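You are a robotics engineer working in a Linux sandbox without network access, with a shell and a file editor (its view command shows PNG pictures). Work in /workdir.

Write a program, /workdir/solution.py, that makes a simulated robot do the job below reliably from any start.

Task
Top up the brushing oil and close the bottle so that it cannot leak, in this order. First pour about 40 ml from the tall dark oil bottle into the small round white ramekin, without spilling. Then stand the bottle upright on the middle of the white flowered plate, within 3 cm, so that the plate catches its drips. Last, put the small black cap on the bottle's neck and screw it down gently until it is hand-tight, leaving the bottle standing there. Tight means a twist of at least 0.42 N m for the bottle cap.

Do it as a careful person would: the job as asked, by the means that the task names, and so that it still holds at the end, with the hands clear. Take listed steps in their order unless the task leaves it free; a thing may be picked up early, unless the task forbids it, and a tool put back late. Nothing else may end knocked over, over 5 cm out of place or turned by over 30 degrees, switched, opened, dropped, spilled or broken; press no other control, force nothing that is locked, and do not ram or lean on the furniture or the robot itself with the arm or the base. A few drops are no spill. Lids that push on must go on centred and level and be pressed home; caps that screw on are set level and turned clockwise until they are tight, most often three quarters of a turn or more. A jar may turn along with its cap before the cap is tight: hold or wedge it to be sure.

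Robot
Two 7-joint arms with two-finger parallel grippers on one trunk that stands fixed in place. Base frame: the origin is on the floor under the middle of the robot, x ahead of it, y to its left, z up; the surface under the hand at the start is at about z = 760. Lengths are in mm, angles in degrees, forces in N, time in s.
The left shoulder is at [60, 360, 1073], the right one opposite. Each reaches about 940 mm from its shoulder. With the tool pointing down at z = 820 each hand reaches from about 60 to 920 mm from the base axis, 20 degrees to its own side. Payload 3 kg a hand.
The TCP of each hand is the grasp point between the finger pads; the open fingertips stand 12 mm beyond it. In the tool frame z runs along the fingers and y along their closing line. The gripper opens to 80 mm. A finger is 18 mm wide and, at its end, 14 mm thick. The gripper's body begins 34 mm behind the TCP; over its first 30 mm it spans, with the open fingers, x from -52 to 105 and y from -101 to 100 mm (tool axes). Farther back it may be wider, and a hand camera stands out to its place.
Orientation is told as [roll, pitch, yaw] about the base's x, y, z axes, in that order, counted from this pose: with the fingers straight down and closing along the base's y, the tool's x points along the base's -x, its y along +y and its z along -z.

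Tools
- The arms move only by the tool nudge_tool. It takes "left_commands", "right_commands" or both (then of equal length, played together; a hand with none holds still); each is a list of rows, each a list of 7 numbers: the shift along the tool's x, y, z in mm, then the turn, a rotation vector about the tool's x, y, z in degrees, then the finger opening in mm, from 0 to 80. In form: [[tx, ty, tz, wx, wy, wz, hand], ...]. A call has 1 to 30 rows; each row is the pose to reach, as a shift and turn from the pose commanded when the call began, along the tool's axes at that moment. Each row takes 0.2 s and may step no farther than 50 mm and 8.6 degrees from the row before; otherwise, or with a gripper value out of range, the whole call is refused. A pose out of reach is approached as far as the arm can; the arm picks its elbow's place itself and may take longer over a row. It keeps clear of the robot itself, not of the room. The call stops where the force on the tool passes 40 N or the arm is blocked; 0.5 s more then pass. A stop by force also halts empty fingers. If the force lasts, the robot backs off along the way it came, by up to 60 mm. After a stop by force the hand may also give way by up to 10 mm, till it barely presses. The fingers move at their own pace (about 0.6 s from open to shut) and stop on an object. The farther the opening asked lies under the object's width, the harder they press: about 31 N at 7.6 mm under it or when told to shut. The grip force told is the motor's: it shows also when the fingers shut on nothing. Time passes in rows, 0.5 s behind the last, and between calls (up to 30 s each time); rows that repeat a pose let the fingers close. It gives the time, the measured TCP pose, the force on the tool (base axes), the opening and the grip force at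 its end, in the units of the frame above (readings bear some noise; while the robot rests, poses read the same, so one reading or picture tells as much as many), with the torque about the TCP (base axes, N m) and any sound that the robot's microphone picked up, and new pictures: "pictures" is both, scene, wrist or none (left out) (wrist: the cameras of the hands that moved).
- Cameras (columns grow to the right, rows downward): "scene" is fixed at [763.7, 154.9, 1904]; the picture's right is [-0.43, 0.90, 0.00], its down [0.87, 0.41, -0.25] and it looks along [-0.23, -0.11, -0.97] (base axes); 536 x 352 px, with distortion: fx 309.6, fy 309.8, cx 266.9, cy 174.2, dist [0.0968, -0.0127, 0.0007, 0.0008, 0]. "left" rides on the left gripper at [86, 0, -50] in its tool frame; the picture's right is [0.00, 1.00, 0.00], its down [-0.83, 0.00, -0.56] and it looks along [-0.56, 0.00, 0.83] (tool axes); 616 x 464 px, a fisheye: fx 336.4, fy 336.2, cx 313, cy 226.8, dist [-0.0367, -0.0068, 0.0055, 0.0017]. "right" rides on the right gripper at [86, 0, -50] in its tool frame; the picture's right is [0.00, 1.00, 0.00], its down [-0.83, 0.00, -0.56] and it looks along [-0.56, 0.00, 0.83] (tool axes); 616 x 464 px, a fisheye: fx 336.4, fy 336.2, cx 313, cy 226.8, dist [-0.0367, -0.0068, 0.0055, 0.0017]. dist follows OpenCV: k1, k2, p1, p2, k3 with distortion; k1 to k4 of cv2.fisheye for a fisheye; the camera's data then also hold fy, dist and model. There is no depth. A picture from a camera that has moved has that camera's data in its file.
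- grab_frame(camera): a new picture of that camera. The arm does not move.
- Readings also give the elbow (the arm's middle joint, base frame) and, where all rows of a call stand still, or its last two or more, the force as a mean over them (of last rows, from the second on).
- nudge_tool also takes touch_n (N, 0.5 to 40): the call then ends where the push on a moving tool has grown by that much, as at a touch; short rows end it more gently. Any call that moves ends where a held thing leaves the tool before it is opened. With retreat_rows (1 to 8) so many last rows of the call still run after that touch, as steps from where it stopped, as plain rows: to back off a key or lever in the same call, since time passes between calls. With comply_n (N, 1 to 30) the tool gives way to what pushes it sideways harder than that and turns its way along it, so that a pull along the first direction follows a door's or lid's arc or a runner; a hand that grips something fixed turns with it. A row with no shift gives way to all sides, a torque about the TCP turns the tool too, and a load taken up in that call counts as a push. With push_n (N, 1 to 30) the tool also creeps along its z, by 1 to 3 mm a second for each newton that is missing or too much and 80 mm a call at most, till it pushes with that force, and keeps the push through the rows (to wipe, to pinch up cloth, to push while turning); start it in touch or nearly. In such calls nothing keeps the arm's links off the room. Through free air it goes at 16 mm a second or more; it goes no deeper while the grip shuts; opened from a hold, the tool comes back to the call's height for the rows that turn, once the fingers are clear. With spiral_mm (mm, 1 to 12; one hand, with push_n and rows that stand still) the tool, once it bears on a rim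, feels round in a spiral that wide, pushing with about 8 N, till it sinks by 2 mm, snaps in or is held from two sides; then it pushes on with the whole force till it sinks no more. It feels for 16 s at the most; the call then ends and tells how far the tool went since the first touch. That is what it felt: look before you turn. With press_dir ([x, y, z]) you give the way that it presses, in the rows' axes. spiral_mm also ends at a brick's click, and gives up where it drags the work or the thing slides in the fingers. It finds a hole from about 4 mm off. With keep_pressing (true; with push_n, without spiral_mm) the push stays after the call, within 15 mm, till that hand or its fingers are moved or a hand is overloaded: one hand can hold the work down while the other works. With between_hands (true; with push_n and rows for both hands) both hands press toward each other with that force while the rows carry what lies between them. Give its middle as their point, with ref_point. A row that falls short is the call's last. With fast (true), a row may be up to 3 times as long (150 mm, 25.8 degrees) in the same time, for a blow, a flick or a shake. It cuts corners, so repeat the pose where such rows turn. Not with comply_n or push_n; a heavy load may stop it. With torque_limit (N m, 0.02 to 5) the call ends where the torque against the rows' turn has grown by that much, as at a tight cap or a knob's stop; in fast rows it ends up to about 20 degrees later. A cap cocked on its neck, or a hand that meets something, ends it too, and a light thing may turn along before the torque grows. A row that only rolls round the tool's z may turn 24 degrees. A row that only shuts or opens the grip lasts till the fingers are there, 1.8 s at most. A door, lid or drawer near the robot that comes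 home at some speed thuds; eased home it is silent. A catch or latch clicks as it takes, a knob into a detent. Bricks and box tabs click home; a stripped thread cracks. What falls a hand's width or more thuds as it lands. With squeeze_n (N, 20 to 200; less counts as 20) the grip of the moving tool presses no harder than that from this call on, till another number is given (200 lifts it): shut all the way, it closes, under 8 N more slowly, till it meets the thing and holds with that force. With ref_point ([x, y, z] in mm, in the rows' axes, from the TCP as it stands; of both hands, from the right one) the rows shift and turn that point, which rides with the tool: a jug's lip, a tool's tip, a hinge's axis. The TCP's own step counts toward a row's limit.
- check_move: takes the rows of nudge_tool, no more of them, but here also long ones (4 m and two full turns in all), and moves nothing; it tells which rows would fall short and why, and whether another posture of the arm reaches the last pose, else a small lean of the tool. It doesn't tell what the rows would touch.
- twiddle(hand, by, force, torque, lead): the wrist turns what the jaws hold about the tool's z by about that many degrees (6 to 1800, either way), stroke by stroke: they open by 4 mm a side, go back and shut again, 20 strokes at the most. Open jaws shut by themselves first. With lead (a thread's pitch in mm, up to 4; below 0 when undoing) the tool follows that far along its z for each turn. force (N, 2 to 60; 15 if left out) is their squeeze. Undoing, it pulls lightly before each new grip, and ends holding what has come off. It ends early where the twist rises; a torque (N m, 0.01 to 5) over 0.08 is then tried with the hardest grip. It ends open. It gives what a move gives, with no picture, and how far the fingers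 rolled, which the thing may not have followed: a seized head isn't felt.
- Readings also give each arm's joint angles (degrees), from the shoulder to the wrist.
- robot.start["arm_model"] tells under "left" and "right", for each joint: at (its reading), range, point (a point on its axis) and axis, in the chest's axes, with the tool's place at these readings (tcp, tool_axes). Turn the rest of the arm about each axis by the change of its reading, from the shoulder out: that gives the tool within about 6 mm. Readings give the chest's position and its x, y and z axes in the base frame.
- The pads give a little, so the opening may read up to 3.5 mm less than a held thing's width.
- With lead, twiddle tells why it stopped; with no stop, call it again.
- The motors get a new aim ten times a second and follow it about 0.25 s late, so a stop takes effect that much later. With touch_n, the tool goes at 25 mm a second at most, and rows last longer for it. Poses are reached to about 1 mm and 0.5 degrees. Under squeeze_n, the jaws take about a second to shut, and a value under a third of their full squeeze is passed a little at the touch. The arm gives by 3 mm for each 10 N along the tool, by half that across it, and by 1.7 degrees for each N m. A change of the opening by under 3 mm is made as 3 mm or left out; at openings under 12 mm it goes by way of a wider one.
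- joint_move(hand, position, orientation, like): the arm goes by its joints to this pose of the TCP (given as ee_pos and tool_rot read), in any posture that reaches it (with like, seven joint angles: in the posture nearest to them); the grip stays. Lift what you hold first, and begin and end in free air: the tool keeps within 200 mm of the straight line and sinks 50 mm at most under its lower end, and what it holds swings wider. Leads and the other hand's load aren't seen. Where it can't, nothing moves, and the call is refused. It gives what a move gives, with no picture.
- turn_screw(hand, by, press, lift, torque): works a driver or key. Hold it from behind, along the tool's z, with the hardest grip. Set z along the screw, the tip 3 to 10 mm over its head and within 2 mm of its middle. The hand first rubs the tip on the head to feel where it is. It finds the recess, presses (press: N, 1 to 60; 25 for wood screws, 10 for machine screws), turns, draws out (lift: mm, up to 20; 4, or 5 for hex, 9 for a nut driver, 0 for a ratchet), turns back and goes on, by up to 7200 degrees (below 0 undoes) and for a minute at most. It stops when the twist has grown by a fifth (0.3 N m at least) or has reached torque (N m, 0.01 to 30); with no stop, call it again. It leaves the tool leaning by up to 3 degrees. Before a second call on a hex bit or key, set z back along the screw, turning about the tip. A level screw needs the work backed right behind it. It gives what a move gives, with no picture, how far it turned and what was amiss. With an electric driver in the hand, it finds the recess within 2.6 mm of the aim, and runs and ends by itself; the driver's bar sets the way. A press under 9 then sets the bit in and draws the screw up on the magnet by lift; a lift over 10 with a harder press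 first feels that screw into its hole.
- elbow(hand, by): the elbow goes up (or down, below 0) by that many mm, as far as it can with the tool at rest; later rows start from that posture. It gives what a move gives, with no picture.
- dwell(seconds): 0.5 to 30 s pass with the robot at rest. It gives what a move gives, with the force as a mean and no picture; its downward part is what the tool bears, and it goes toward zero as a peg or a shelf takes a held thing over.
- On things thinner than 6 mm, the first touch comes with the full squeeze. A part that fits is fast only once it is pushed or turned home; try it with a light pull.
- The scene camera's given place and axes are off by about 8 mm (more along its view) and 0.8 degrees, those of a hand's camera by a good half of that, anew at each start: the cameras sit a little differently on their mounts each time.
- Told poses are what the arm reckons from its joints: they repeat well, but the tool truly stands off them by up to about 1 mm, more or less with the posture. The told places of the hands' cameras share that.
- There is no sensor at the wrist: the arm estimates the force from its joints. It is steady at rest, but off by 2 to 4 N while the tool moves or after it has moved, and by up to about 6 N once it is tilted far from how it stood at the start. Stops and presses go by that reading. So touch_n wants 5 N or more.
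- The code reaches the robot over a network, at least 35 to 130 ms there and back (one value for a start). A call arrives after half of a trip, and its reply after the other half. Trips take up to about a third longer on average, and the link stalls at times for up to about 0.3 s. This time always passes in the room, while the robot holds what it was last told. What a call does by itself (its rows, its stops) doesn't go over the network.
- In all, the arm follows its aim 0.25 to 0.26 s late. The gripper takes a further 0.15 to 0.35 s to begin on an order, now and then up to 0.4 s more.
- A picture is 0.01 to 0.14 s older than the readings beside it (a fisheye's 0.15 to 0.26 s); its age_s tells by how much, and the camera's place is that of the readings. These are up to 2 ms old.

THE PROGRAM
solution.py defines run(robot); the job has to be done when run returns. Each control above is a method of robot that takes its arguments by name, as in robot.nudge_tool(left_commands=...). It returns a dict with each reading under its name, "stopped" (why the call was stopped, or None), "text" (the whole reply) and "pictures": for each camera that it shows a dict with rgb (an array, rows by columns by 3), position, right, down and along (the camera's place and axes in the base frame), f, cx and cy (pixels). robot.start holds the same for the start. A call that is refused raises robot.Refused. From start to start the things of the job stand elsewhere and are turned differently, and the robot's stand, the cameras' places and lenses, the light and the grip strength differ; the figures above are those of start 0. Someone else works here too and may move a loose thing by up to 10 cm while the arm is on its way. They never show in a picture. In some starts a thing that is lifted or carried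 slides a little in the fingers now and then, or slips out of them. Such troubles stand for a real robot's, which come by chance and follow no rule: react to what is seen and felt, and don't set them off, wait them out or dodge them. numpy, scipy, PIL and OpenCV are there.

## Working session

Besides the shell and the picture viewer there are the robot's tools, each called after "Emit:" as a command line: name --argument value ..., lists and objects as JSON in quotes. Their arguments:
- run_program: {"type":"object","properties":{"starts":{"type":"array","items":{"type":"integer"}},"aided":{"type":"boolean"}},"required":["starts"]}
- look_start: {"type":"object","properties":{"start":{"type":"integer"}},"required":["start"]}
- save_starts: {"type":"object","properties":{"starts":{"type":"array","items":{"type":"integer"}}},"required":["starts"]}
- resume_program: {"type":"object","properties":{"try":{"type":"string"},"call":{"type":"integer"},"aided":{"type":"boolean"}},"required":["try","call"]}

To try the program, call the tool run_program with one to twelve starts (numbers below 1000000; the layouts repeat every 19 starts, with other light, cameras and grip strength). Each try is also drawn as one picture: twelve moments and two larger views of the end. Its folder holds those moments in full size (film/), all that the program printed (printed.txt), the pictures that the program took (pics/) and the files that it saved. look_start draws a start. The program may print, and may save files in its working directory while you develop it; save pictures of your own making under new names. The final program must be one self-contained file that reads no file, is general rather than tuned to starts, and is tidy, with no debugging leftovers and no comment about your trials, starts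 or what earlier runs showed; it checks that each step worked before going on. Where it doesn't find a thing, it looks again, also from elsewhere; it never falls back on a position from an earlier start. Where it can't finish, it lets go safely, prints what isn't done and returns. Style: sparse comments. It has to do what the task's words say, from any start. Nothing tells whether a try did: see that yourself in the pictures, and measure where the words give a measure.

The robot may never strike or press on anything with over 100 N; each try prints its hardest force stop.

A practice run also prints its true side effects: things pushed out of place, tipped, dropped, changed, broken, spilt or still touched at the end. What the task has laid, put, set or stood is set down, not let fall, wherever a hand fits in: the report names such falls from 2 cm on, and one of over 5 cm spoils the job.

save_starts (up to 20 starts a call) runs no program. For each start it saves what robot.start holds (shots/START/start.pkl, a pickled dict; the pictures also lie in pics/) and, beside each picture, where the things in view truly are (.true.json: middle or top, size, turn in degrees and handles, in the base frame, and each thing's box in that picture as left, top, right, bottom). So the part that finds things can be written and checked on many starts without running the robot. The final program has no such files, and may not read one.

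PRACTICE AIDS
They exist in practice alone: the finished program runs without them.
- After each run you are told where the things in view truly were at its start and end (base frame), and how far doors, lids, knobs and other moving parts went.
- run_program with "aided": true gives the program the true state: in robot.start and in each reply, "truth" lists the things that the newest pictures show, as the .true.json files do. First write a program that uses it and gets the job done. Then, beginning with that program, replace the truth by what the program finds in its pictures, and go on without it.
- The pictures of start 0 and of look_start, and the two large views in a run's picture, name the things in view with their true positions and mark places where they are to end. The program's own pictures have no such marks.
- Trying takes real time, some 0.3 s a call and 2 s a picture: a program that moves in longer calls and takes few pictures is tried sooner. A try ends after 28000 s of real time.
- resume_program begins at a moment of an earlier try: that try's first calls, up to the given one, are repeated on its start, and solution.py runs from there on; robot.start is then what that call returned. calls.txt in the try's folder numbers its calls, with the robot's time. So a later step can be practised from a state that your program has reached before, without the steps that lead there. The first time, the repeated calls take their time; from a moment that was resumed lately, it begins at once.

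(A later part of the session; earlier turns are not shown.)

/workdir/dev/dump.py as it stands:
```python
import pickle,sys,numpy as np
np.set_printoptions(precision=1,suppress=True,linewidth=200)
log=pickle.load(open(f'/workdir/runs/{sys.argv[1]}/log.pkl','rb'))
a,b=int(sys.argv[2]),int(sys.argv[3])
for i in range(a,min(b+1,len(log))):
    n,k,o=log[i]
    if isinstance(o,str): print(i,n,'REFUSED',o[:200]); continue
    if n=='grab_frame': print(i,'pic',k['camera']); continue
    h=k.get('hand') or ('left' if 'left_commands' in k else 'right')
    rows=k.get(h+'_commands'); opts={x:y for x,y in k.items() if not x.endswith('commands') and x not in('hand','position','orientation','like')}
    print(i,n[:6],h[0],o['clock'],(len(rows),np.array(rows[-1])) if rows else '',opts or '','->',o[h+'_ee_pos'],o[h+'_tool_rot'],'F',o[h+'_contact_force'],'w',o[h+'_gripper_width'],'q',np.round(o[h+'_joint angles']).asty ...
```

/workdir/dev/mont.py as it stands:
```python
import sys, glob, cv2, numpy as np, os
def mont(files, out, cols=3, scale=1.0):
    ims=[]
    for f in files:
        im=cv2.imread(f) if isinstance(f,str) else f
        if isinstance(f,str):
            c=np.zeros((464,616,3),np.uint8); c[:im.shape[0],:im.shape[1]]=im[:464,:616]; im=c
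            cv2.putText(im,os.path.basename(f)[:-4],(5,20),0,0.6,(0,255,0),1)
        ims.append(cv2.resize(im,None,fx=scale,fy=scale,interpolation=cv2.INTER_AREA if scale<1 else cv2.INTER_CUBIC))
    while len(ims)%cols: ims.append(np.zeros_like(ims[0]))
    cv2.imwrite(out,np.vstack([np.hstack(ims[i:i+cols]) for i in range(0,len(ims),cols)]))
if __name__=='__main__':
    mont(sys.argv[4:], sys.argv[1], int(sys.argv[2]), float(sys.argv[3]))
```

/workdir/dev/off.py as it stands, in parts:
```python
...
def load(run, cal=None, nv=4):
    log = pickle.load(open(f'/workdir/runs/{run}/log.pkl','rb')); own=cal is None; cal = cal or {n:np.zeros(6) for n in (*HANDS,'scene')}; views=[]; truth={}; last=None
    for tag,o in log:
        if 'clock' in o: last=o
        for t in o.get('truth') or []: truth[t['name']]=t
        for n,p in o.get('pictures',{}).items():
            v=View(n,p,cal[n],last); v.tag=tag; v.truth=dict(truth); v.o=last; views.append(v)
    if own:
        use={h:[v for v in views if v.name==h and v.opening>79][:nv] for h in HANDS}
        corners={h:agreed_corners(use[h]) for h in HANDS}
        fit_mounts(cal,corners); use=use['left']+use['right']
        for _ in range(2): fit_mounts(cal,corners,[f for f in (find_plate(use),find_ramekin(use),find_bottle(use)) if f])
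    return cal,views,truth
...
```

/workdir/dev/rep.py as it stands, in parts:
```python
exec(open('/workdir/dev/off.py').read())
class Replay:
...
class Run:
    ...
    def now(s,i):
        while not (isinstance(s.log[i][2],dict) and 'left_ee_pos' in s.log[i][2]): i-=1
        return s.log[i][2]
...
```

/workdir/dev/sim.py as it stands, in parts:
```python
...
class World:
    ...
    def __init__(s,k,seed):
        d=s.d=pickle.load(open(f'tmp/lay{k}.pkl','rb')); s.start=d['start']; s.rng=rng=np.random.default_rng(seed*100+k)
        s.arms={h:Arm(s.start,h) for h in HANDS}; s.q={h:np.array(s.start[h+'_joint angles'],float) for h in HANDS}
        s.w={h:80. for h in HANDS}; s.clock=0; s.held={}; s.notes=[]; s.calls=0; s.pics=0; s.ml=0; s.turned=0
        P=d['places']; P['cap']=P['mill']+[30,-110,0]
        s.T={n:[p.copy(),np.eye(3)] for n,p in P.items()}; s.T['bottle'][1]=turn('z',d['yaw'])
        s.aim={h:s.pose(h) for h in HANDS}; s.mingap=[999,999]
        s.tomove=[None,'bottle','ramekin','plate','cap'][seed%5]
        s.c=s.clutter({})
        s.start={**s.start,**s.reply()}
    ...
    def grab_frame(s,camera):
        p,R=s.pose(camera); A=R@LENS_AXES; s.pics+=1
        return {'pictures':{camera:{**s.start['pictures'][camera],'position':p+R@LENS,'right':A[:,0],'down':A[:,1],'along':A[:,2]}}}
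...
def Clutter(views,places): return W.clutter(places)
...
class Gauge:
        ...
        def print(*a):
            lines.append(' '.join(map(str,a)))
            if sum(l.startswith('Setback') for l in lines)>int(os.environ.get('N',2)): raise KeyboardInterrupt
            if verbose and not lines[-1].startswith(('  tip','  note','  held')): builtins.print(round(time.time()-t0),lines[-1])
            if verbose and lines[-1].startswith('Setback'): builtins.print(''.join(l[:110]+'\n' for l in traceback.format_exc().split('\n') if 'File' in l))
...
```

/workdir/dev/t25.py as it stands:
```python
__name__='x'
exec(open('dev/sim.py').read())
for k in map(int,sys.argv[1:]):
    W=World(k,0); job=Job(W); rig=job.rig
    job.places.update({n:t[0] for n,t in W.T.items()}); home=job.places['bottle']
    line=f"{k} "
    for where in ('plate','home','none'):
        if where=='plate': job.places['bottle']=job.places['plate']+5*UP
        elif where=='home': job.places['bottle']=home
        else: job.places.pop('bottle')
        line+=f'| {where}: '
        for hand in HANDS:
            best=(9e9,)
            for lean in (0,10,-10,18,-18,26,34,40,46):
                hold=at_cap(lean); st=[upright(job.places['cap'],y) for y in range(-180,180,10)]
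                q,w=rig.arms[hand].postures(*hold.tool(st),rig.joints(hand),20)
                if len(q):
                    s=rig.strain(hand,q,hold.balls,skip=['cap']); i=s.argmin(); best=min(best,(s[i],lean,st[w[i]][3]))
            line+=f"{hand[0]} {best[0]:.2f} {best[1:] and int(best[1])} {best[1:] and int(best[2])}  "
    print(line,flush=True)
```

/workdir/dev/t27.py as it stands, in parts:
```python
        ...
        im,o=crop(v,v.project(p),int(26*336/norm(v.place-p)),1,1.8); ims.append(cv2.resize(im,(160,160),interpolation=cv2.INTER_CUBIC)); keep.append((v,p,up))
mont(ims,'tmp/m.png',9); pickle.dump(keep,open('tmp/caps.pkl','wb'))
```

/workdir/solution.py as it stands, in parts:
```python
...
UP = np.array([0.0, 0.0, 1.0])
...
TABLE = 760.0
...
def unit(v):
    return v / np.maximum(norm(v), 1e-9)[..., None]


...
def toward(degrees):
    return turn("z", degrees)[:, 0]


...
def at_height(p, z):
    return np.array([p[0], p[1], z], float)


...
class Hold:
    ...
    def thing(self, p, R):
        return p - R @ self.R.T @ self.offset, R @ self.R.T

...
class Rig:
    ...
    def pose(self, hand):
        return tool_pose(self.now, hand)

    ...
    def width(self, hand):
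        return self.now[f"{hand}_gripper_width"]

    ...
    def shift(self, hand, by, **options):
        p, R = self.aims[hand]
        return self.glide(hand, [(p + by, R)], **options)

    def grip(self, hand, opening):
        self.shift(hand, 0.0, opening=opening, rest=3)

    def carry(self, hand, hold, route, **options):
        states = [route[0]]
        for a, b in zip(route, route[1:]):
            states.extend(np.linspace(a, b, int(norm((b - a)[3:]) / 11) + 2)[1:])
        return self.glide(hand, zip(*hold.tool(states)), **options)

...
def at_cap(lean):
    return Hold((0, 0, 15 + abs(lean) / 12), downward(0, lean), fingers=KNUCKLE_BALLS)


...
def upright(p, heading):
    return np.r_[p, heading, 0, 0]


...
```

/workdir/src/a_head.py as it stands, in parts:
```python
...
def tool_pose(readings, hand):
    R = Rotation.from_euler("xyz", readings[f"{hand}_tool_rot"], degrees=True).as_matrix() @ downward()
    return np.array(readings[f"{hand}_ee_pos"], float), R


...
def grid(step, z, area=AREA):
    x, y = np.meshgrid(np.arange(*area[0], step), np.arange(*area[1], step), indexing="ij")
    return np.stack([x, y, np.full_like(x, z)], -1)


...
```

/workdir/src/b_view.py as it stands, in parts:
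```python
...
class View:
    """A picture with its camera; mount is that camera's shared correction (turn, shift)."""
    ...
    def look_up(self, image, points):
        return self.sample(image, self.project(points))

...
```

```bash
cd /workdir && export OMP_NUM_THREADS=1 OPENBLAS_NUM_THREADS=1 && cat dev/e30.py; python3 dev/dump.py 019_start4 199 218; cat runs/018_start0/debug.txt | cut -c1-250 | tail -40
```

```text
def run(robot):
    import pickle, time
    rig=Rig(robot); rng=np.random.default_rng(1); out=[]; t0=time.time()
    class C:
        def gap(s,b,skip=()): return (b[...,2]-b[...,3]-1075)[:,2:].min(1)
    rig.clutter=C()
    def sample(hand,others,lo,hi):
        arm=rig.arms[hand]
        for _ in range(200):
            n=60; s=1 if hand=='left' else -1
            p=rng.uniform([200,-250,1130],[850,250,1500],(n,3))
            R=np.array([downward(rng.uniform(-180,180),rng.uniform(0,95))@turn('z',rng.uniform(-180,180)) for _ in range(n)])
            q,_=arm.postures(p,R,rig.joints(hand),3)
            if not len(q): continue
            g=gap_between(arm.balls(q),others); ok=(rig.strain(hand,q,others=others)<0.15)&(g>lo)&(g<hi)
            if ok.any():
                q=q[ok]; return q[np.argmin(norm(q-rig.joints(hand))+rng.uniform(0,120,len(q)))]
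    for rnd in range(14):
        st,mv=('right','left') if rnd%2==0 else ('left','right')
        try:
            big=lambda h: rig.balls(h)+[0,0,0,70]
            rig.reach(mv,[rig.arms[mv].at+[25*(1 if mv=='left' else -1),0,0,0,0,0,0]],big(st))
            rig.reach(st,[sample(st,rig.balls(mv),130,999)],big(mv))
        except Unfinished as e: print('setup',str(e)[:150]); continue
        for k in range(14):
            try:
                rig.reach(mv,[sample(mv,rig.balls(st),105,150)],big(st))
            except Unfinished as e: out.append(('refused',str(e),rig.joints('left'),rig.joints('right'))); continue
            A,B=rig.balls(mv),rig.balls(st)
            d=cdist(A[4:,:3],B[:,:3])-A[4:,3:]-B[:,3]; a,b=np.unravel_index(d.argmin(),d.shape)
            way=unit(B[b,:3]-A[4+a,:3])
            room=C().gap(A[None])[0]
            if way[2]*(d.min()+5)<-room: continue
            p,R=rig.pose(mv); rig.aims[mv]=p,R
            rows=[np.r_[way@R*(d.min()+5)*(i+1)/30,0,0,0,80].tolist() for i in range(30)]
            rig.order('nudge_tool',**{mv+'_commands':rows})
            t=rig.now['text']; i=t.find('out of reach')
            out.append((mv,(t[i:i+900].split('\n')[0] if i>0 else '')+' '+str(rig.now['stopped']),rig.joints('left'),rig.joints('right')))
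            rig.aims[mv]=rig.pose(mv)
            with suppress(Unfinished): rig.glide(mv,[(p,R)],step=45,rest=0)
        if time.time()-t0>700: break
    pickle.dump((out,dict(robot.start)),open('probe.pkl','wb')); print(len(out),time.time()-t0)
199 nudge_ l 214.9 (5, array([-10.8,   0.3,  33.3,  -0. ,   0. ,   0. ,  54. ]))  -> [800.2, 78.4, 776.3] [0.0, 17.9, 140.3] F [1.3, -1.8, -0.8] w 54.1 q [   3   64   23   73  -24   31 -190] 
200 nudge_ l 216.7 (4, array([0., 0., 0., 0., 0., 0., 0.]))  -> [800.3, 78.4, 776.4] [0.0, 17.9, 139.9] F [1.3, -0.7, 1.5] w 32.3 q [   3   64   23   73  -24   31 -190] 
201 nudge_ l 219.8 (13, array([  61.8,   -0. , -190.2,    0. ,    0. ,    0. ,    0. ]))  -> [799.9, 78.8, 976.1] [0.0, 17.9, 139.9] F [1.2, -0.9, 1.6] w 32.3 q [  -1   45   29   76  -18   46 -192] 
202 pic left
203 nudge_ l 226.6 (30, array([ -52.4,  205.4, -187.5,   39. ,    0.1, -120.3,    0. ]))  -> [585.2, -9.0, 1137.6] [0.3, 17.9, -93.6] F [1.4, -1.4, -0.3] w 32.3 q [ 28  23  15  77 -20  92 -50] 
204 nudge_ l 229.0 (9, array([-29.6, -63.6,  -9.6,  11.9,   0. , -36.6,   0. ]))  -> [520.0, -36.4, 1138.0] [-0.1, 17.8, -55.3] F [2.6, -2.0, 0.8] w 32.3 q [ 32  22  14  77  -8  99 -10] 
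205 pic left
206 nudge_ l 231.1 (7, array([-10.1,   0.1,  40.6,  -0. ,   0.2,  -0.2,   0. ]))  -> [518.3, -33.5, 1096.4] [-0.1, 17.8, -54.8] F [1.4, -1.3, 0.6] w 32.3 q [ 31  21  14  84  -8  93 -10] 
207 nudge_ l 235.1 (17, array([-7.4, -0. , 22.8,  0. ,  0. ,  0. ,  0. ])) {'touch_n': 6} -> [518.3, -34.5, 1077.4] [-0.3, 17.8, -54.8] F [1.0, -0.9, 1.2] w 32.3 q [31 22 14 86 -8 90 -9] stopped in row 17 (left hand): the force on the tool changed by as much as was asked; the commanded pose now lies on the row's line, as far along as t
208 nudge_ l 252.2 (5, array([0., 0., 0., 0., 0., 0., 0.])) {'push_n': 8, 'spiral_mm': 6, 'press_dir': [-0.3056953049631057, 0.004985315063229315, 0.9521163411880054]} -> [516.3, -27.3, 1077.8] [-0.9, 17.3, -55.8] F [-1.3, -12.8, 8.3] w 32.3 q [ 30  20  14  88  -7  89 -11] 
209 nudge_ l 255.3 (4, array([ 0.,  0.,  0.,  0.,  0.,  0., 54.]))  -> [515.4, -29.9, 1077.6] [-0.8, 17.4, -55.8] F [0.9, -0.6, 0.0] w 54.2 q [ 30  20  14  88  -8  89 -10] 
210 nudge_ l 259.3 (17, array([ -3. ,  -0.1,   0.9,   8.4, -16.1, -60.1,  54. ]))  -> [519.4, -24.4, 1071.0] [1.1, -0.6, 5.0] F [-0.1, -4.3, -0.4] w 54.7 q [ 30   9  10 107  -3  64  47] 
211 pic left
212 nudge_ l 261.3 (4, array([0., 0., 0., 0., 0., 0., 0.]))  -> [518.1, -28.0, 1072.0] [0.6, -0.5, 4.8] F [-0.5, -10.3, 1.0] w 32.6 q [ 30   9  11 107  -3  64  47] 
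213 nudge_ l 266.5 (23, array([  0.,   0.,   0.,   0.,   0., 100.,   0.])) {'push_n': 6, 'torque_limit': 0.35} -> [517.9, -28.9, 1070.7] [0.9, 0.5, -95.0] F [-1.3, -13.2, 6.0] w 32.5 q [ 24   9  18 107  -4  64 -52] 
214 twiddl l 294.7  {'by': 720, 'force': 25, 'torque': 0.6, 'lead': 3.6} -> [518.4, -36.6, 1066.3] [0.0, 1.3, -126.8] F [1.5, -1.1, 0.4] w 50.0 q [ 20  11  22 106  -6  64 -82] the twist at the wrist rose to the torque asked for
215 pic left
216 nudge_ l 296.7 (7, array([  2.,   0., -90.,   0.,   0.,   0.,  54.]))  -> [518.7, -36.1, 1156.4] [0.0, 1.3, -126.8] F [-0.1, -1.4, 0.4] w 53.9 q [ 20   9  23  96  -5  76 -83] 
217 nudge_ r 298.5 (4, array([ 0.,  0.,  0.,  0.,  0.,  0., 80.]))  -> [522.9, -39.6, 953.2] [123.9, 90.0, 78.4] F [0.5, -4.0, 5.8] w 80.1 q [-10  45  28  99  53  98  43] 
218 nudge_ r 301.1 (10, array([ 60.,  -0., -90.,   0.,   0.,   0.,  80.]))  -> [585.6, -104.6, 1013.6] [122.8, 90.0, 77.4] F [1.5, -3.9, 8.0] w 80.1 q [-14  46  27  86  51 109  51] cat: runs/018_start0/debug.txt: No such file or directory
```

```bash
cd /workdir && export OMP_NUM_THREADS=1 OPENBLAS_NUM_THREADS=1 && (python3 dev/t25.py 0 1 2 3 4 5 6 7 8 9 > tmp/a.txt & python3 dev/t25.py 10 11 12 13 14 15 16 17 18 > tmp/b.txt; wait; cat tmp/a.txt tmp/b.txt)
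```

```text
0 | plate: l 0.10 26 -130  r 9000000000.00 () ()  | home: l 3.81 18 160  r 9000000000.00 () ()  | none: l 0.10 26 -130  r 9000000000.00 () ()  
1 | plate: l 0.11 34 -140  r 0.16 40 -100  | home: l 0.68 -18 -40  r 3.33 26 150  | none: l 0.11 34 -140  r 0.12 34 -140  
2 | plate: l 0.30 10 80  r 3.91 46 -100  | home: l 0.16 -10 60  r 0.58 46 -160  | none: l 0.10 26 -130  r 0.16 34 -140  
3 | plate: l 0.10 26 -130  r 0.10 -10 80  | home: l 1.51 -18 -40  r 1.53 -18 -40  | none: l 0.10 26 -130  r 0.09 -10 70  
4 | plate: l 0.10 26 -130  r 0.77 46 -110  | home: l 0.73 -10 -110  r 3.06 26 -160  | none: l 0.10 26 -130  r 0.17 34 -140  
5 | plate: l 0.09 0 70  r 0.11 26 -130  | home: l 0.23 0 -120  r 0.75 -10 50  | none: l 0.09 0 70  r 0.11 26 -130  
6 | plate: l 1.01 -18 -110  r 12.81 46 -140  | home: l 0.56 -10 -30  r 2.46 46 -170  | none: l 0.10 0 80  r 0.59 40 -140  
7 | plate: l 0.16 34 -140  r 9000000000.00 () ()  | home: l 0.32 10 140  r 9000000000.00 () ()  | none: l 0.16 34 -140  r 9000000000.00 () ()  
8 | plate: l 0.24 46 -150  r 9000000000.00 () ()  | home: l 0.60 46 -160  r 9000000000.00 () ()  | none: l 0.24 46 -150  r 9000000000.00 () ()  
9 | plate: l 0.69 18 140  r 0.45 46 -90  | home: l 1.16 10 120  r 2.80 26 150  | none: l 0.11 34 -140  r 0.12 34 -140  
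10 | plate: l 0.12 34 -140  r 0.21 40 -140  | home: l 0.30 0 -30  r 0.96 46 -160  | none: l 0.10 26 -130  r 0.17 34 -140  
11 | plate: l 0.12 34 -140  r 0.20 40 -100  | home: l 0.68 -18 -40  r 2.83 26 150  | none: l 0.11 34 -140  r 0.12 34 -140  
12 | plate: l 0.37 40 -150  r 9000000000.00 () ()  | home: l 0.72 -18 -40  r 9000000000.00 () ()  | none: l 0.22 40 -140  r 9000000000.00 () ()  
13 | plate: l 0.39 46 -150  r 0.36 40 -140  | home: l 4.52 46 140  r 6.74 46 -170  | none: l 0.39 46 -150  r 0.36 40 -140  
14 | plate: l 0.10 26 -130  r 0.17 34 -140  | home: l 0.60 0 -120  r 8.74 46 -180  | none: l 0.10 26 -130  r 0.17 34 -140  
15 | plate: l 0.11 34 -140  r 0.26 46 -110  | home: l 4.57 -18 -30  r 7.92 26 -130  | none: l 0.10 26 -130  r 0.17 34 -140  
16 | plate: l 0.18 0 80  r 0.26 46 -110  | home: l 0.14 18 -130  r 0.35 40 -120  | none: l 0.10 26 -130  r 0.17 34 -140  
17 | plate: l 0.12 34 -140  r 0.15 26 -130  | home: l 0.57 -10 -30  r 1.94 46 -170  | none: l 0.12 34 -140  r 0.12 34 -140  
18 | plate: l 0.23 0 140  r 0.65 46 -100  | home: l 0.31 0 -120  r 5.43 26 -130  | none: l 0.10 26 -130  r 0.17 34 -140  
```

```bash
cd /workdir && cat > dev/e31.py <<'E'

def run(robot):
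    np.set_printoptions(precision=1, suppress=True, linewidth=200)
    rig=Rig(robot); rig.openings.update(left=0.,right=0.)
    rig.grip('right',80); p,R=rig.pose('right'); rig.shift('right',-80*unit(at_height(R[:,2],0)),step=20)
    def truth():
        o=robot.grab_frame(camera='left'); T={t['name']:t for t in o['truth']}
        return [(T[n].get('centre'),T[n].get('tilt')) for n in ('olive oil bottle','bottle cap') if n in T]
    print(truth())
    hold=at_cap(18); yaw=-55.
    centre=np.array([519.,-36.3,TABLE+5+306])
    for r,a in [(0,0),(2,0),(2,120),(2,240),(3,0),(3,120),(3,240),(4,0),(4,120),(4,240),(5.5,0),(5.5,120),(5.5,240),(7,0),(7,120),(7,240),(0,0)]:
        neck=centre+r*toward(a)
        rig.carry('left',hold,[upright(neck+8*UP,yaw)],step=10)
        F0=np.array(rig.now['left_contact_force'])
        s=rig.shift('left',-24*UP,step=1.5,rest=0,touch_n=5)
        print(r,a,hold.thing(*rig.pose('left'))[0]-centre,np.array(rig.now['left_contact_force'])-F0,s and s[:20],truth())
        rig.shift('left',22*UP,step=5)
        if rig.width('left')<25: break
    print(truth())
E
cat src/*.py dev/e31.py > solution.py
```

```text
(no output)
```

Emit:
resume_program --try "019_start4" --call 204 --aided true

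```text
start 4: the program ran to its end; ended at 330 s after 74 calls; force stops 0; side effects: oil bottle/cap is still touched; picture: runs/020_start4/film.png
truly, at the start (base frame, mm): olive oil bottle middle [735.0, -17.0, 913.0], turned -110.0 degrees; oil dish middle [311.0, -171.0, 783.0], turned 83.0 degrees; plate top [516.0, -37.0, 765.0], turned -100.0 degrees; mozzarella piece middle [582.0, -295.0, 794.0], turned -80.0 degrees; mozzarella piece middle [584.0, -319.0, 795.0], turned -87.0 degrees; mozzarella piece middle [621.0, -313.0, 801.0], turned -56.0 degrees; mozzarella piece middle [613.0, -342.0, 805.0], turned -89.0 degrees; pepper mill middle [770.0, 190.0, 850.0], turned -90.0 degrees; mozzarella piece middle [599.0, -265.0, 790.0], turned -100.0 degrees; mozzarella piece middle [603.0, -292.0, 791.0], turned -92.0 degrees; square bowl middle [634.0, -285.0, 804.0], turned -90.0 degrees; basil sprig middle [545.0, -135.0, 785.0], turned -107.0 degrees; mozzarella piece middle [597.0, -335.0, 784.0], turned -98.0 degrees
truly, at the end (base frame, mm): olive oil bottle middle [521.0, -32.0, 918.0], turned -138.0 degrees; oil dish middle [311.0, -171.0, 783.0], turned 83.0 degrees; bottle cap middle [521.0, -37.0, 1103.0], turned 74.0 degrees; basil sprig middle [545.0, -135.0, 785.0], turned -107.0 degrees; flowered plate middle [516.0, -37.0, 769.0], turned -100.0 degrees; square bowl middle [634.0, -285.0, 804.0], turned -90.0 degrees; mozzarella piece middle [582.0, -295.0, 794.0], turned -80.0 degrees; mozzarella piece middle [621.0, -313.0, 801.0], turned -56.0 degrees; mozzarella piece middle [584.0, -319.0, 795.0], turned -87.0 degrees; mozzarella piece middle [645.0, -299.0, 774.0], turned -90.0 degrees; mozzarella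 piece middle [628.0, -313.0, 786.0], turned -84.0 degrees; flour tub middle [781.0, -201.0, 786.0], turned -122.0 degrees; mozzarella piece middle [613.0, -342.0, 805.0], turned -89.0 degrees; mozzarella piece middle [597.0, -335.0, 784.0], turned -98.0 degrees; pepper mill middle [770.0, 190.0, 850.0], turned -90.0 degrees; flour spoon middle [675.0, 260.0, 769.0], turned -87.0 degrees
[([520.0, -36.0, 918.0], 0), ([521.0, -38.0, 1130.0], 0)]
0 0 [-0.2 -0.2  0.2] [0. 0. 0.] stopped in row 9 (le [([519.0, -36.0, 918.0], 0), ([520.0, -38.0, 1080.0], 0)]
2 0 [2.2 0.1 0.1] [-0.4 -0.1  0.1] stopped in row 9 (le [([519.0, -36.0, 918.0], 0), ([522.0, -38.0, 1080.0], 0)]
2 120 [-0.7  2.1 -9.9] [ 1.3 -0.5  0.2] stopped in row 14 (l [([519.0, -36.0, 918.0], 0), ([519.0, -36.0, 1070.0], 0)]
2 240 [-1.8 -2.1  0.4] [ 2.4 -1.2 -0.9] stopped in row 10 (l [([518.0, -34.0, 918.0], 0), ([519.0, -40.0, 1080.0], 0)]
3 0 [3.  0.2 0.1] [0.7 0.  2. ] stopped in row 8 (le [([518.0, -34.0, 918.0], 0), ([523.0, -38.0, 1080.0], 0)]
3 120 [-1.3  3.   0.3] [-1.1  0.7  0.7] stopped in row 7 (le [([518.0, -34.0, 918.0], 0), ([519.0, -35.0, 1080.0], 0)]
3 240 [-1.7 -3.   0.2] [0.3 2.9 0.3] stopped in row 8 (le [([518.0, -34.0, 918.0], 0), ([519.0, -41.0, 1080.0], 0)]
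4 0 [4.2 0.4 1.1] [ 1.2 -0.1  0.1] stopped in row 8 (le [([518.0, -34.0, 918.0], 0), ([524.0, -38.0, 1080.0], 2)]
4 120 [-1.8  3.2  0.8] [-1.4 -0.6  0.2] stopped in row 8 (le [([518.0, -34.0, 918.0], 0), ([519.0, -35.0, 1080.0], 2)]
4 240 [-2.6 -4.   1.3] [ 0.  -0.2 -0.2] stopped in row 9 (le [([518.0, -34.0, 918.0], 0), ([518.0, -42.0, 1081.0], 2)]
5.5 0 [5.8 0.5 1.2] [-0.3  0.6  1.8] stopped in row 7 (le [([518.0, -34.0, 918.0], 0), ([526.0, -38.0, 1081.0], 2)]
5.5 120 [-3.   4.8 -9.3] [-1.1 -0.5  1.1] stopped in row 15 (l [([518.0, -34.0, 918.0], 0), ([517.0, -34.0, 1070.0], 1)]
5.5 240 [-2.8 -4.4  0.7] [-0.6 -0.1  0.7] stopped in row 8 (le [([521.0, -32.0, 918.0], 0), ([517.0, -43.0, 1080.0], 1)]
7 0 [ 7.5 -0.5  0.9] [0.8 1.5 0.4] stopped in row 8 (le [([521.0, -32.0, 918.0], 0), ([528.0, -39.0, 1080.0], 1)]
7 120 [-3.7  5.9  0.6] [-0.8 -0.1  1.4] stopped in row 8 (le [([521.0, -32.0, 918.0], 0), ([517.0, -32.0, 1080.0], 1)]
7 240 [-3.4 -6.4  3.4] [ 0.9 -1.   1. ] stopped in row 7 (le [([521.0, -32.0, 918.0], 0), ([517.0, -45.0, 1081.0], 3)]
0 0 [-0.2  0.9  3.4] [-0.8 -1.2  2.5] stopped in row 6 (le [([521.0, -32.0, 918.0], 0), ([520.0, -37.0, 1081.0], 3)]
[([521.0, -32.0, 918.0], 0), ([521.0, -37.0, 1103.0], 3)]
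```

```bash
cd /workdir && export OMP_NUM_THREADS=1 OPENBLAS_NUM_THREADS=1 && cat > dev/t28.py <<'E'
exec(open('dev/rep.py').read())
for run,hand in (('019_start13','right'),('019_start4','left')):
    log=pickle.load(open(f'runs/{run}/log.pkl','rb')); now=None
    for i,(n,k,o) in enumerate(log):
        if isinstance(o,str): continue
        if 'clock' in o and 'left_ee_pos' in o: now=o
        if n=='grab_frame' and abs(now[hand+'_gripper_width']-32.4)<2:
            T={t['name']:t for t in o['truth']}
            if 'bottle cap' in T:
                p,R=tool_pose(now,hand); d=np.array(T['bottle cap']['centre'])-p; x=unit(np.cross(R[:,1],UP))
                print(run,i,now['clock'],round(d@x,1),round(d@R[:,1],1),round(d[2],1),T['bottle cap'].get('tilt'))
E
python3 dev/t28.py; python3 dev/dump.py 019_start13 409 412 | cut -c1-330
```

```text
019_start13 244 305.1 -0.8 -0.1 -8.4 0
019_start13 246 311.4 -0.0 -0.5 -8.5 0
019_start13 306 406.2 0.6 0.0 -8.2 180
019_start13 309 415.1 1.4 0.8 -8.4 179
019_start13 314 438.9 0.8 0.2 -8.6 180
019_start13 319 462.5 0.8 0.1 -8.2 180
019_start13 392 619.0 -0.3 -0.3 -8.0 180
019_start13 395 628.0 -0.1 0.1 -8.9 180
019_start13 400 651.9 0.1 -0.3 -8.9 180
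019_start13 405 675.2 -0.6 0.0 -8.9 180
019_start4 202 219.8 1.5 -0.3 -7.1 0
019_start4 205 229.0 1.9 -0.1 -8.0 0
409 nudge_ r 699.0 (8, array([ 23.6,  -0.8, -45.5,   0. ,  -0. ,   0.1,   0. ]))  -> [409.9, -137.1, 1136.2] [0.5, 34.2, 70.3] F [0.8, -1.2, -1.3] w 32.4 q [ -8 -10  45 116 -12 100 -33] 
410 nudge_ r 704.8 (30, array([-153.2, -235.5, -103.3,   55.9,   -0. ,  -82.9,    0. ]))  -> [638.5, -61.9, 1135.6] [0.2, 33.9, 150.9] F [2.1, -0.2, 2.0] w 0.0 q [ -7  11  45 104 -45  60 -94] stopped in row 25 (right hand): the held thing left the tool; the commanded pose is now the measured one
411 joint_ r 706.8   -> [654.6, -87.0, 1139.4] [-14.4, 13.7, 134.8] F [0.0, 0.6, 0.0] w 0.0 q [-16  10  45 105 -20  52 -99] 
412 joint_ r 708.2   -> [689.0, -127.9, 1168.9] [-27.1, -6.1, 120.5] F [0.4, -0.1, 2.1] w 0.0 q [ -25    8   46  105    7   43 -104] 
```

```bash
cd /workdir && export OMP_NUM_THREADS=1 OPENBLAS_NUM_THREADS=1 && cat > dev/t29.py <<'E'
exec(open('dev/off.py').read())
ims=[]
for k in (6,9,12,18):
    d=pickle.load(open(f'tmp/lay{k}.pkl','rb')); s=d['start']
    pts=grid(2.5,TABLE)
    acc=np.zeros((*pts.shape[:2],3),np.float32)
    for n in ('right','left'):
        v=View(n,s['pictures'][n],np.zeros(6),s); val,c=v.look_up(v.rgb,pts)
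        if n=='left': c&=pts[...,1]>0
        acc[c]=val[c]
    im=np.ascontiguousarray(acc[...,::-1]).astype(np.uint8)
    H=cv2.resize((d['heights']>0).astype(np.uint8),None,fx=4,fy=4,interpolation=cv2.INTER_NEAREST)
    cv2.drawContours(im,cv2.findContours(H,cv2.RETR_LIST,cv2.CHAIN_APPROX_NONE)[0],-1,(0,255,0),1)
    for n,p in d['places'].items(): cv2.circle(im,(int((p[1]+750)/2.5),int((p[0]-100)/2.5)),int(Clutter.POSTS[n][0][0]/2.5),(255,255,0),1)
    cv2.putText(im,str(k),(10,20),0,0.6,(255,255,255),1); ims.append(im)
mont(ims,'tmp/m.png',2)
E
python3 dev/t29.py
```

```text
(no output)
```

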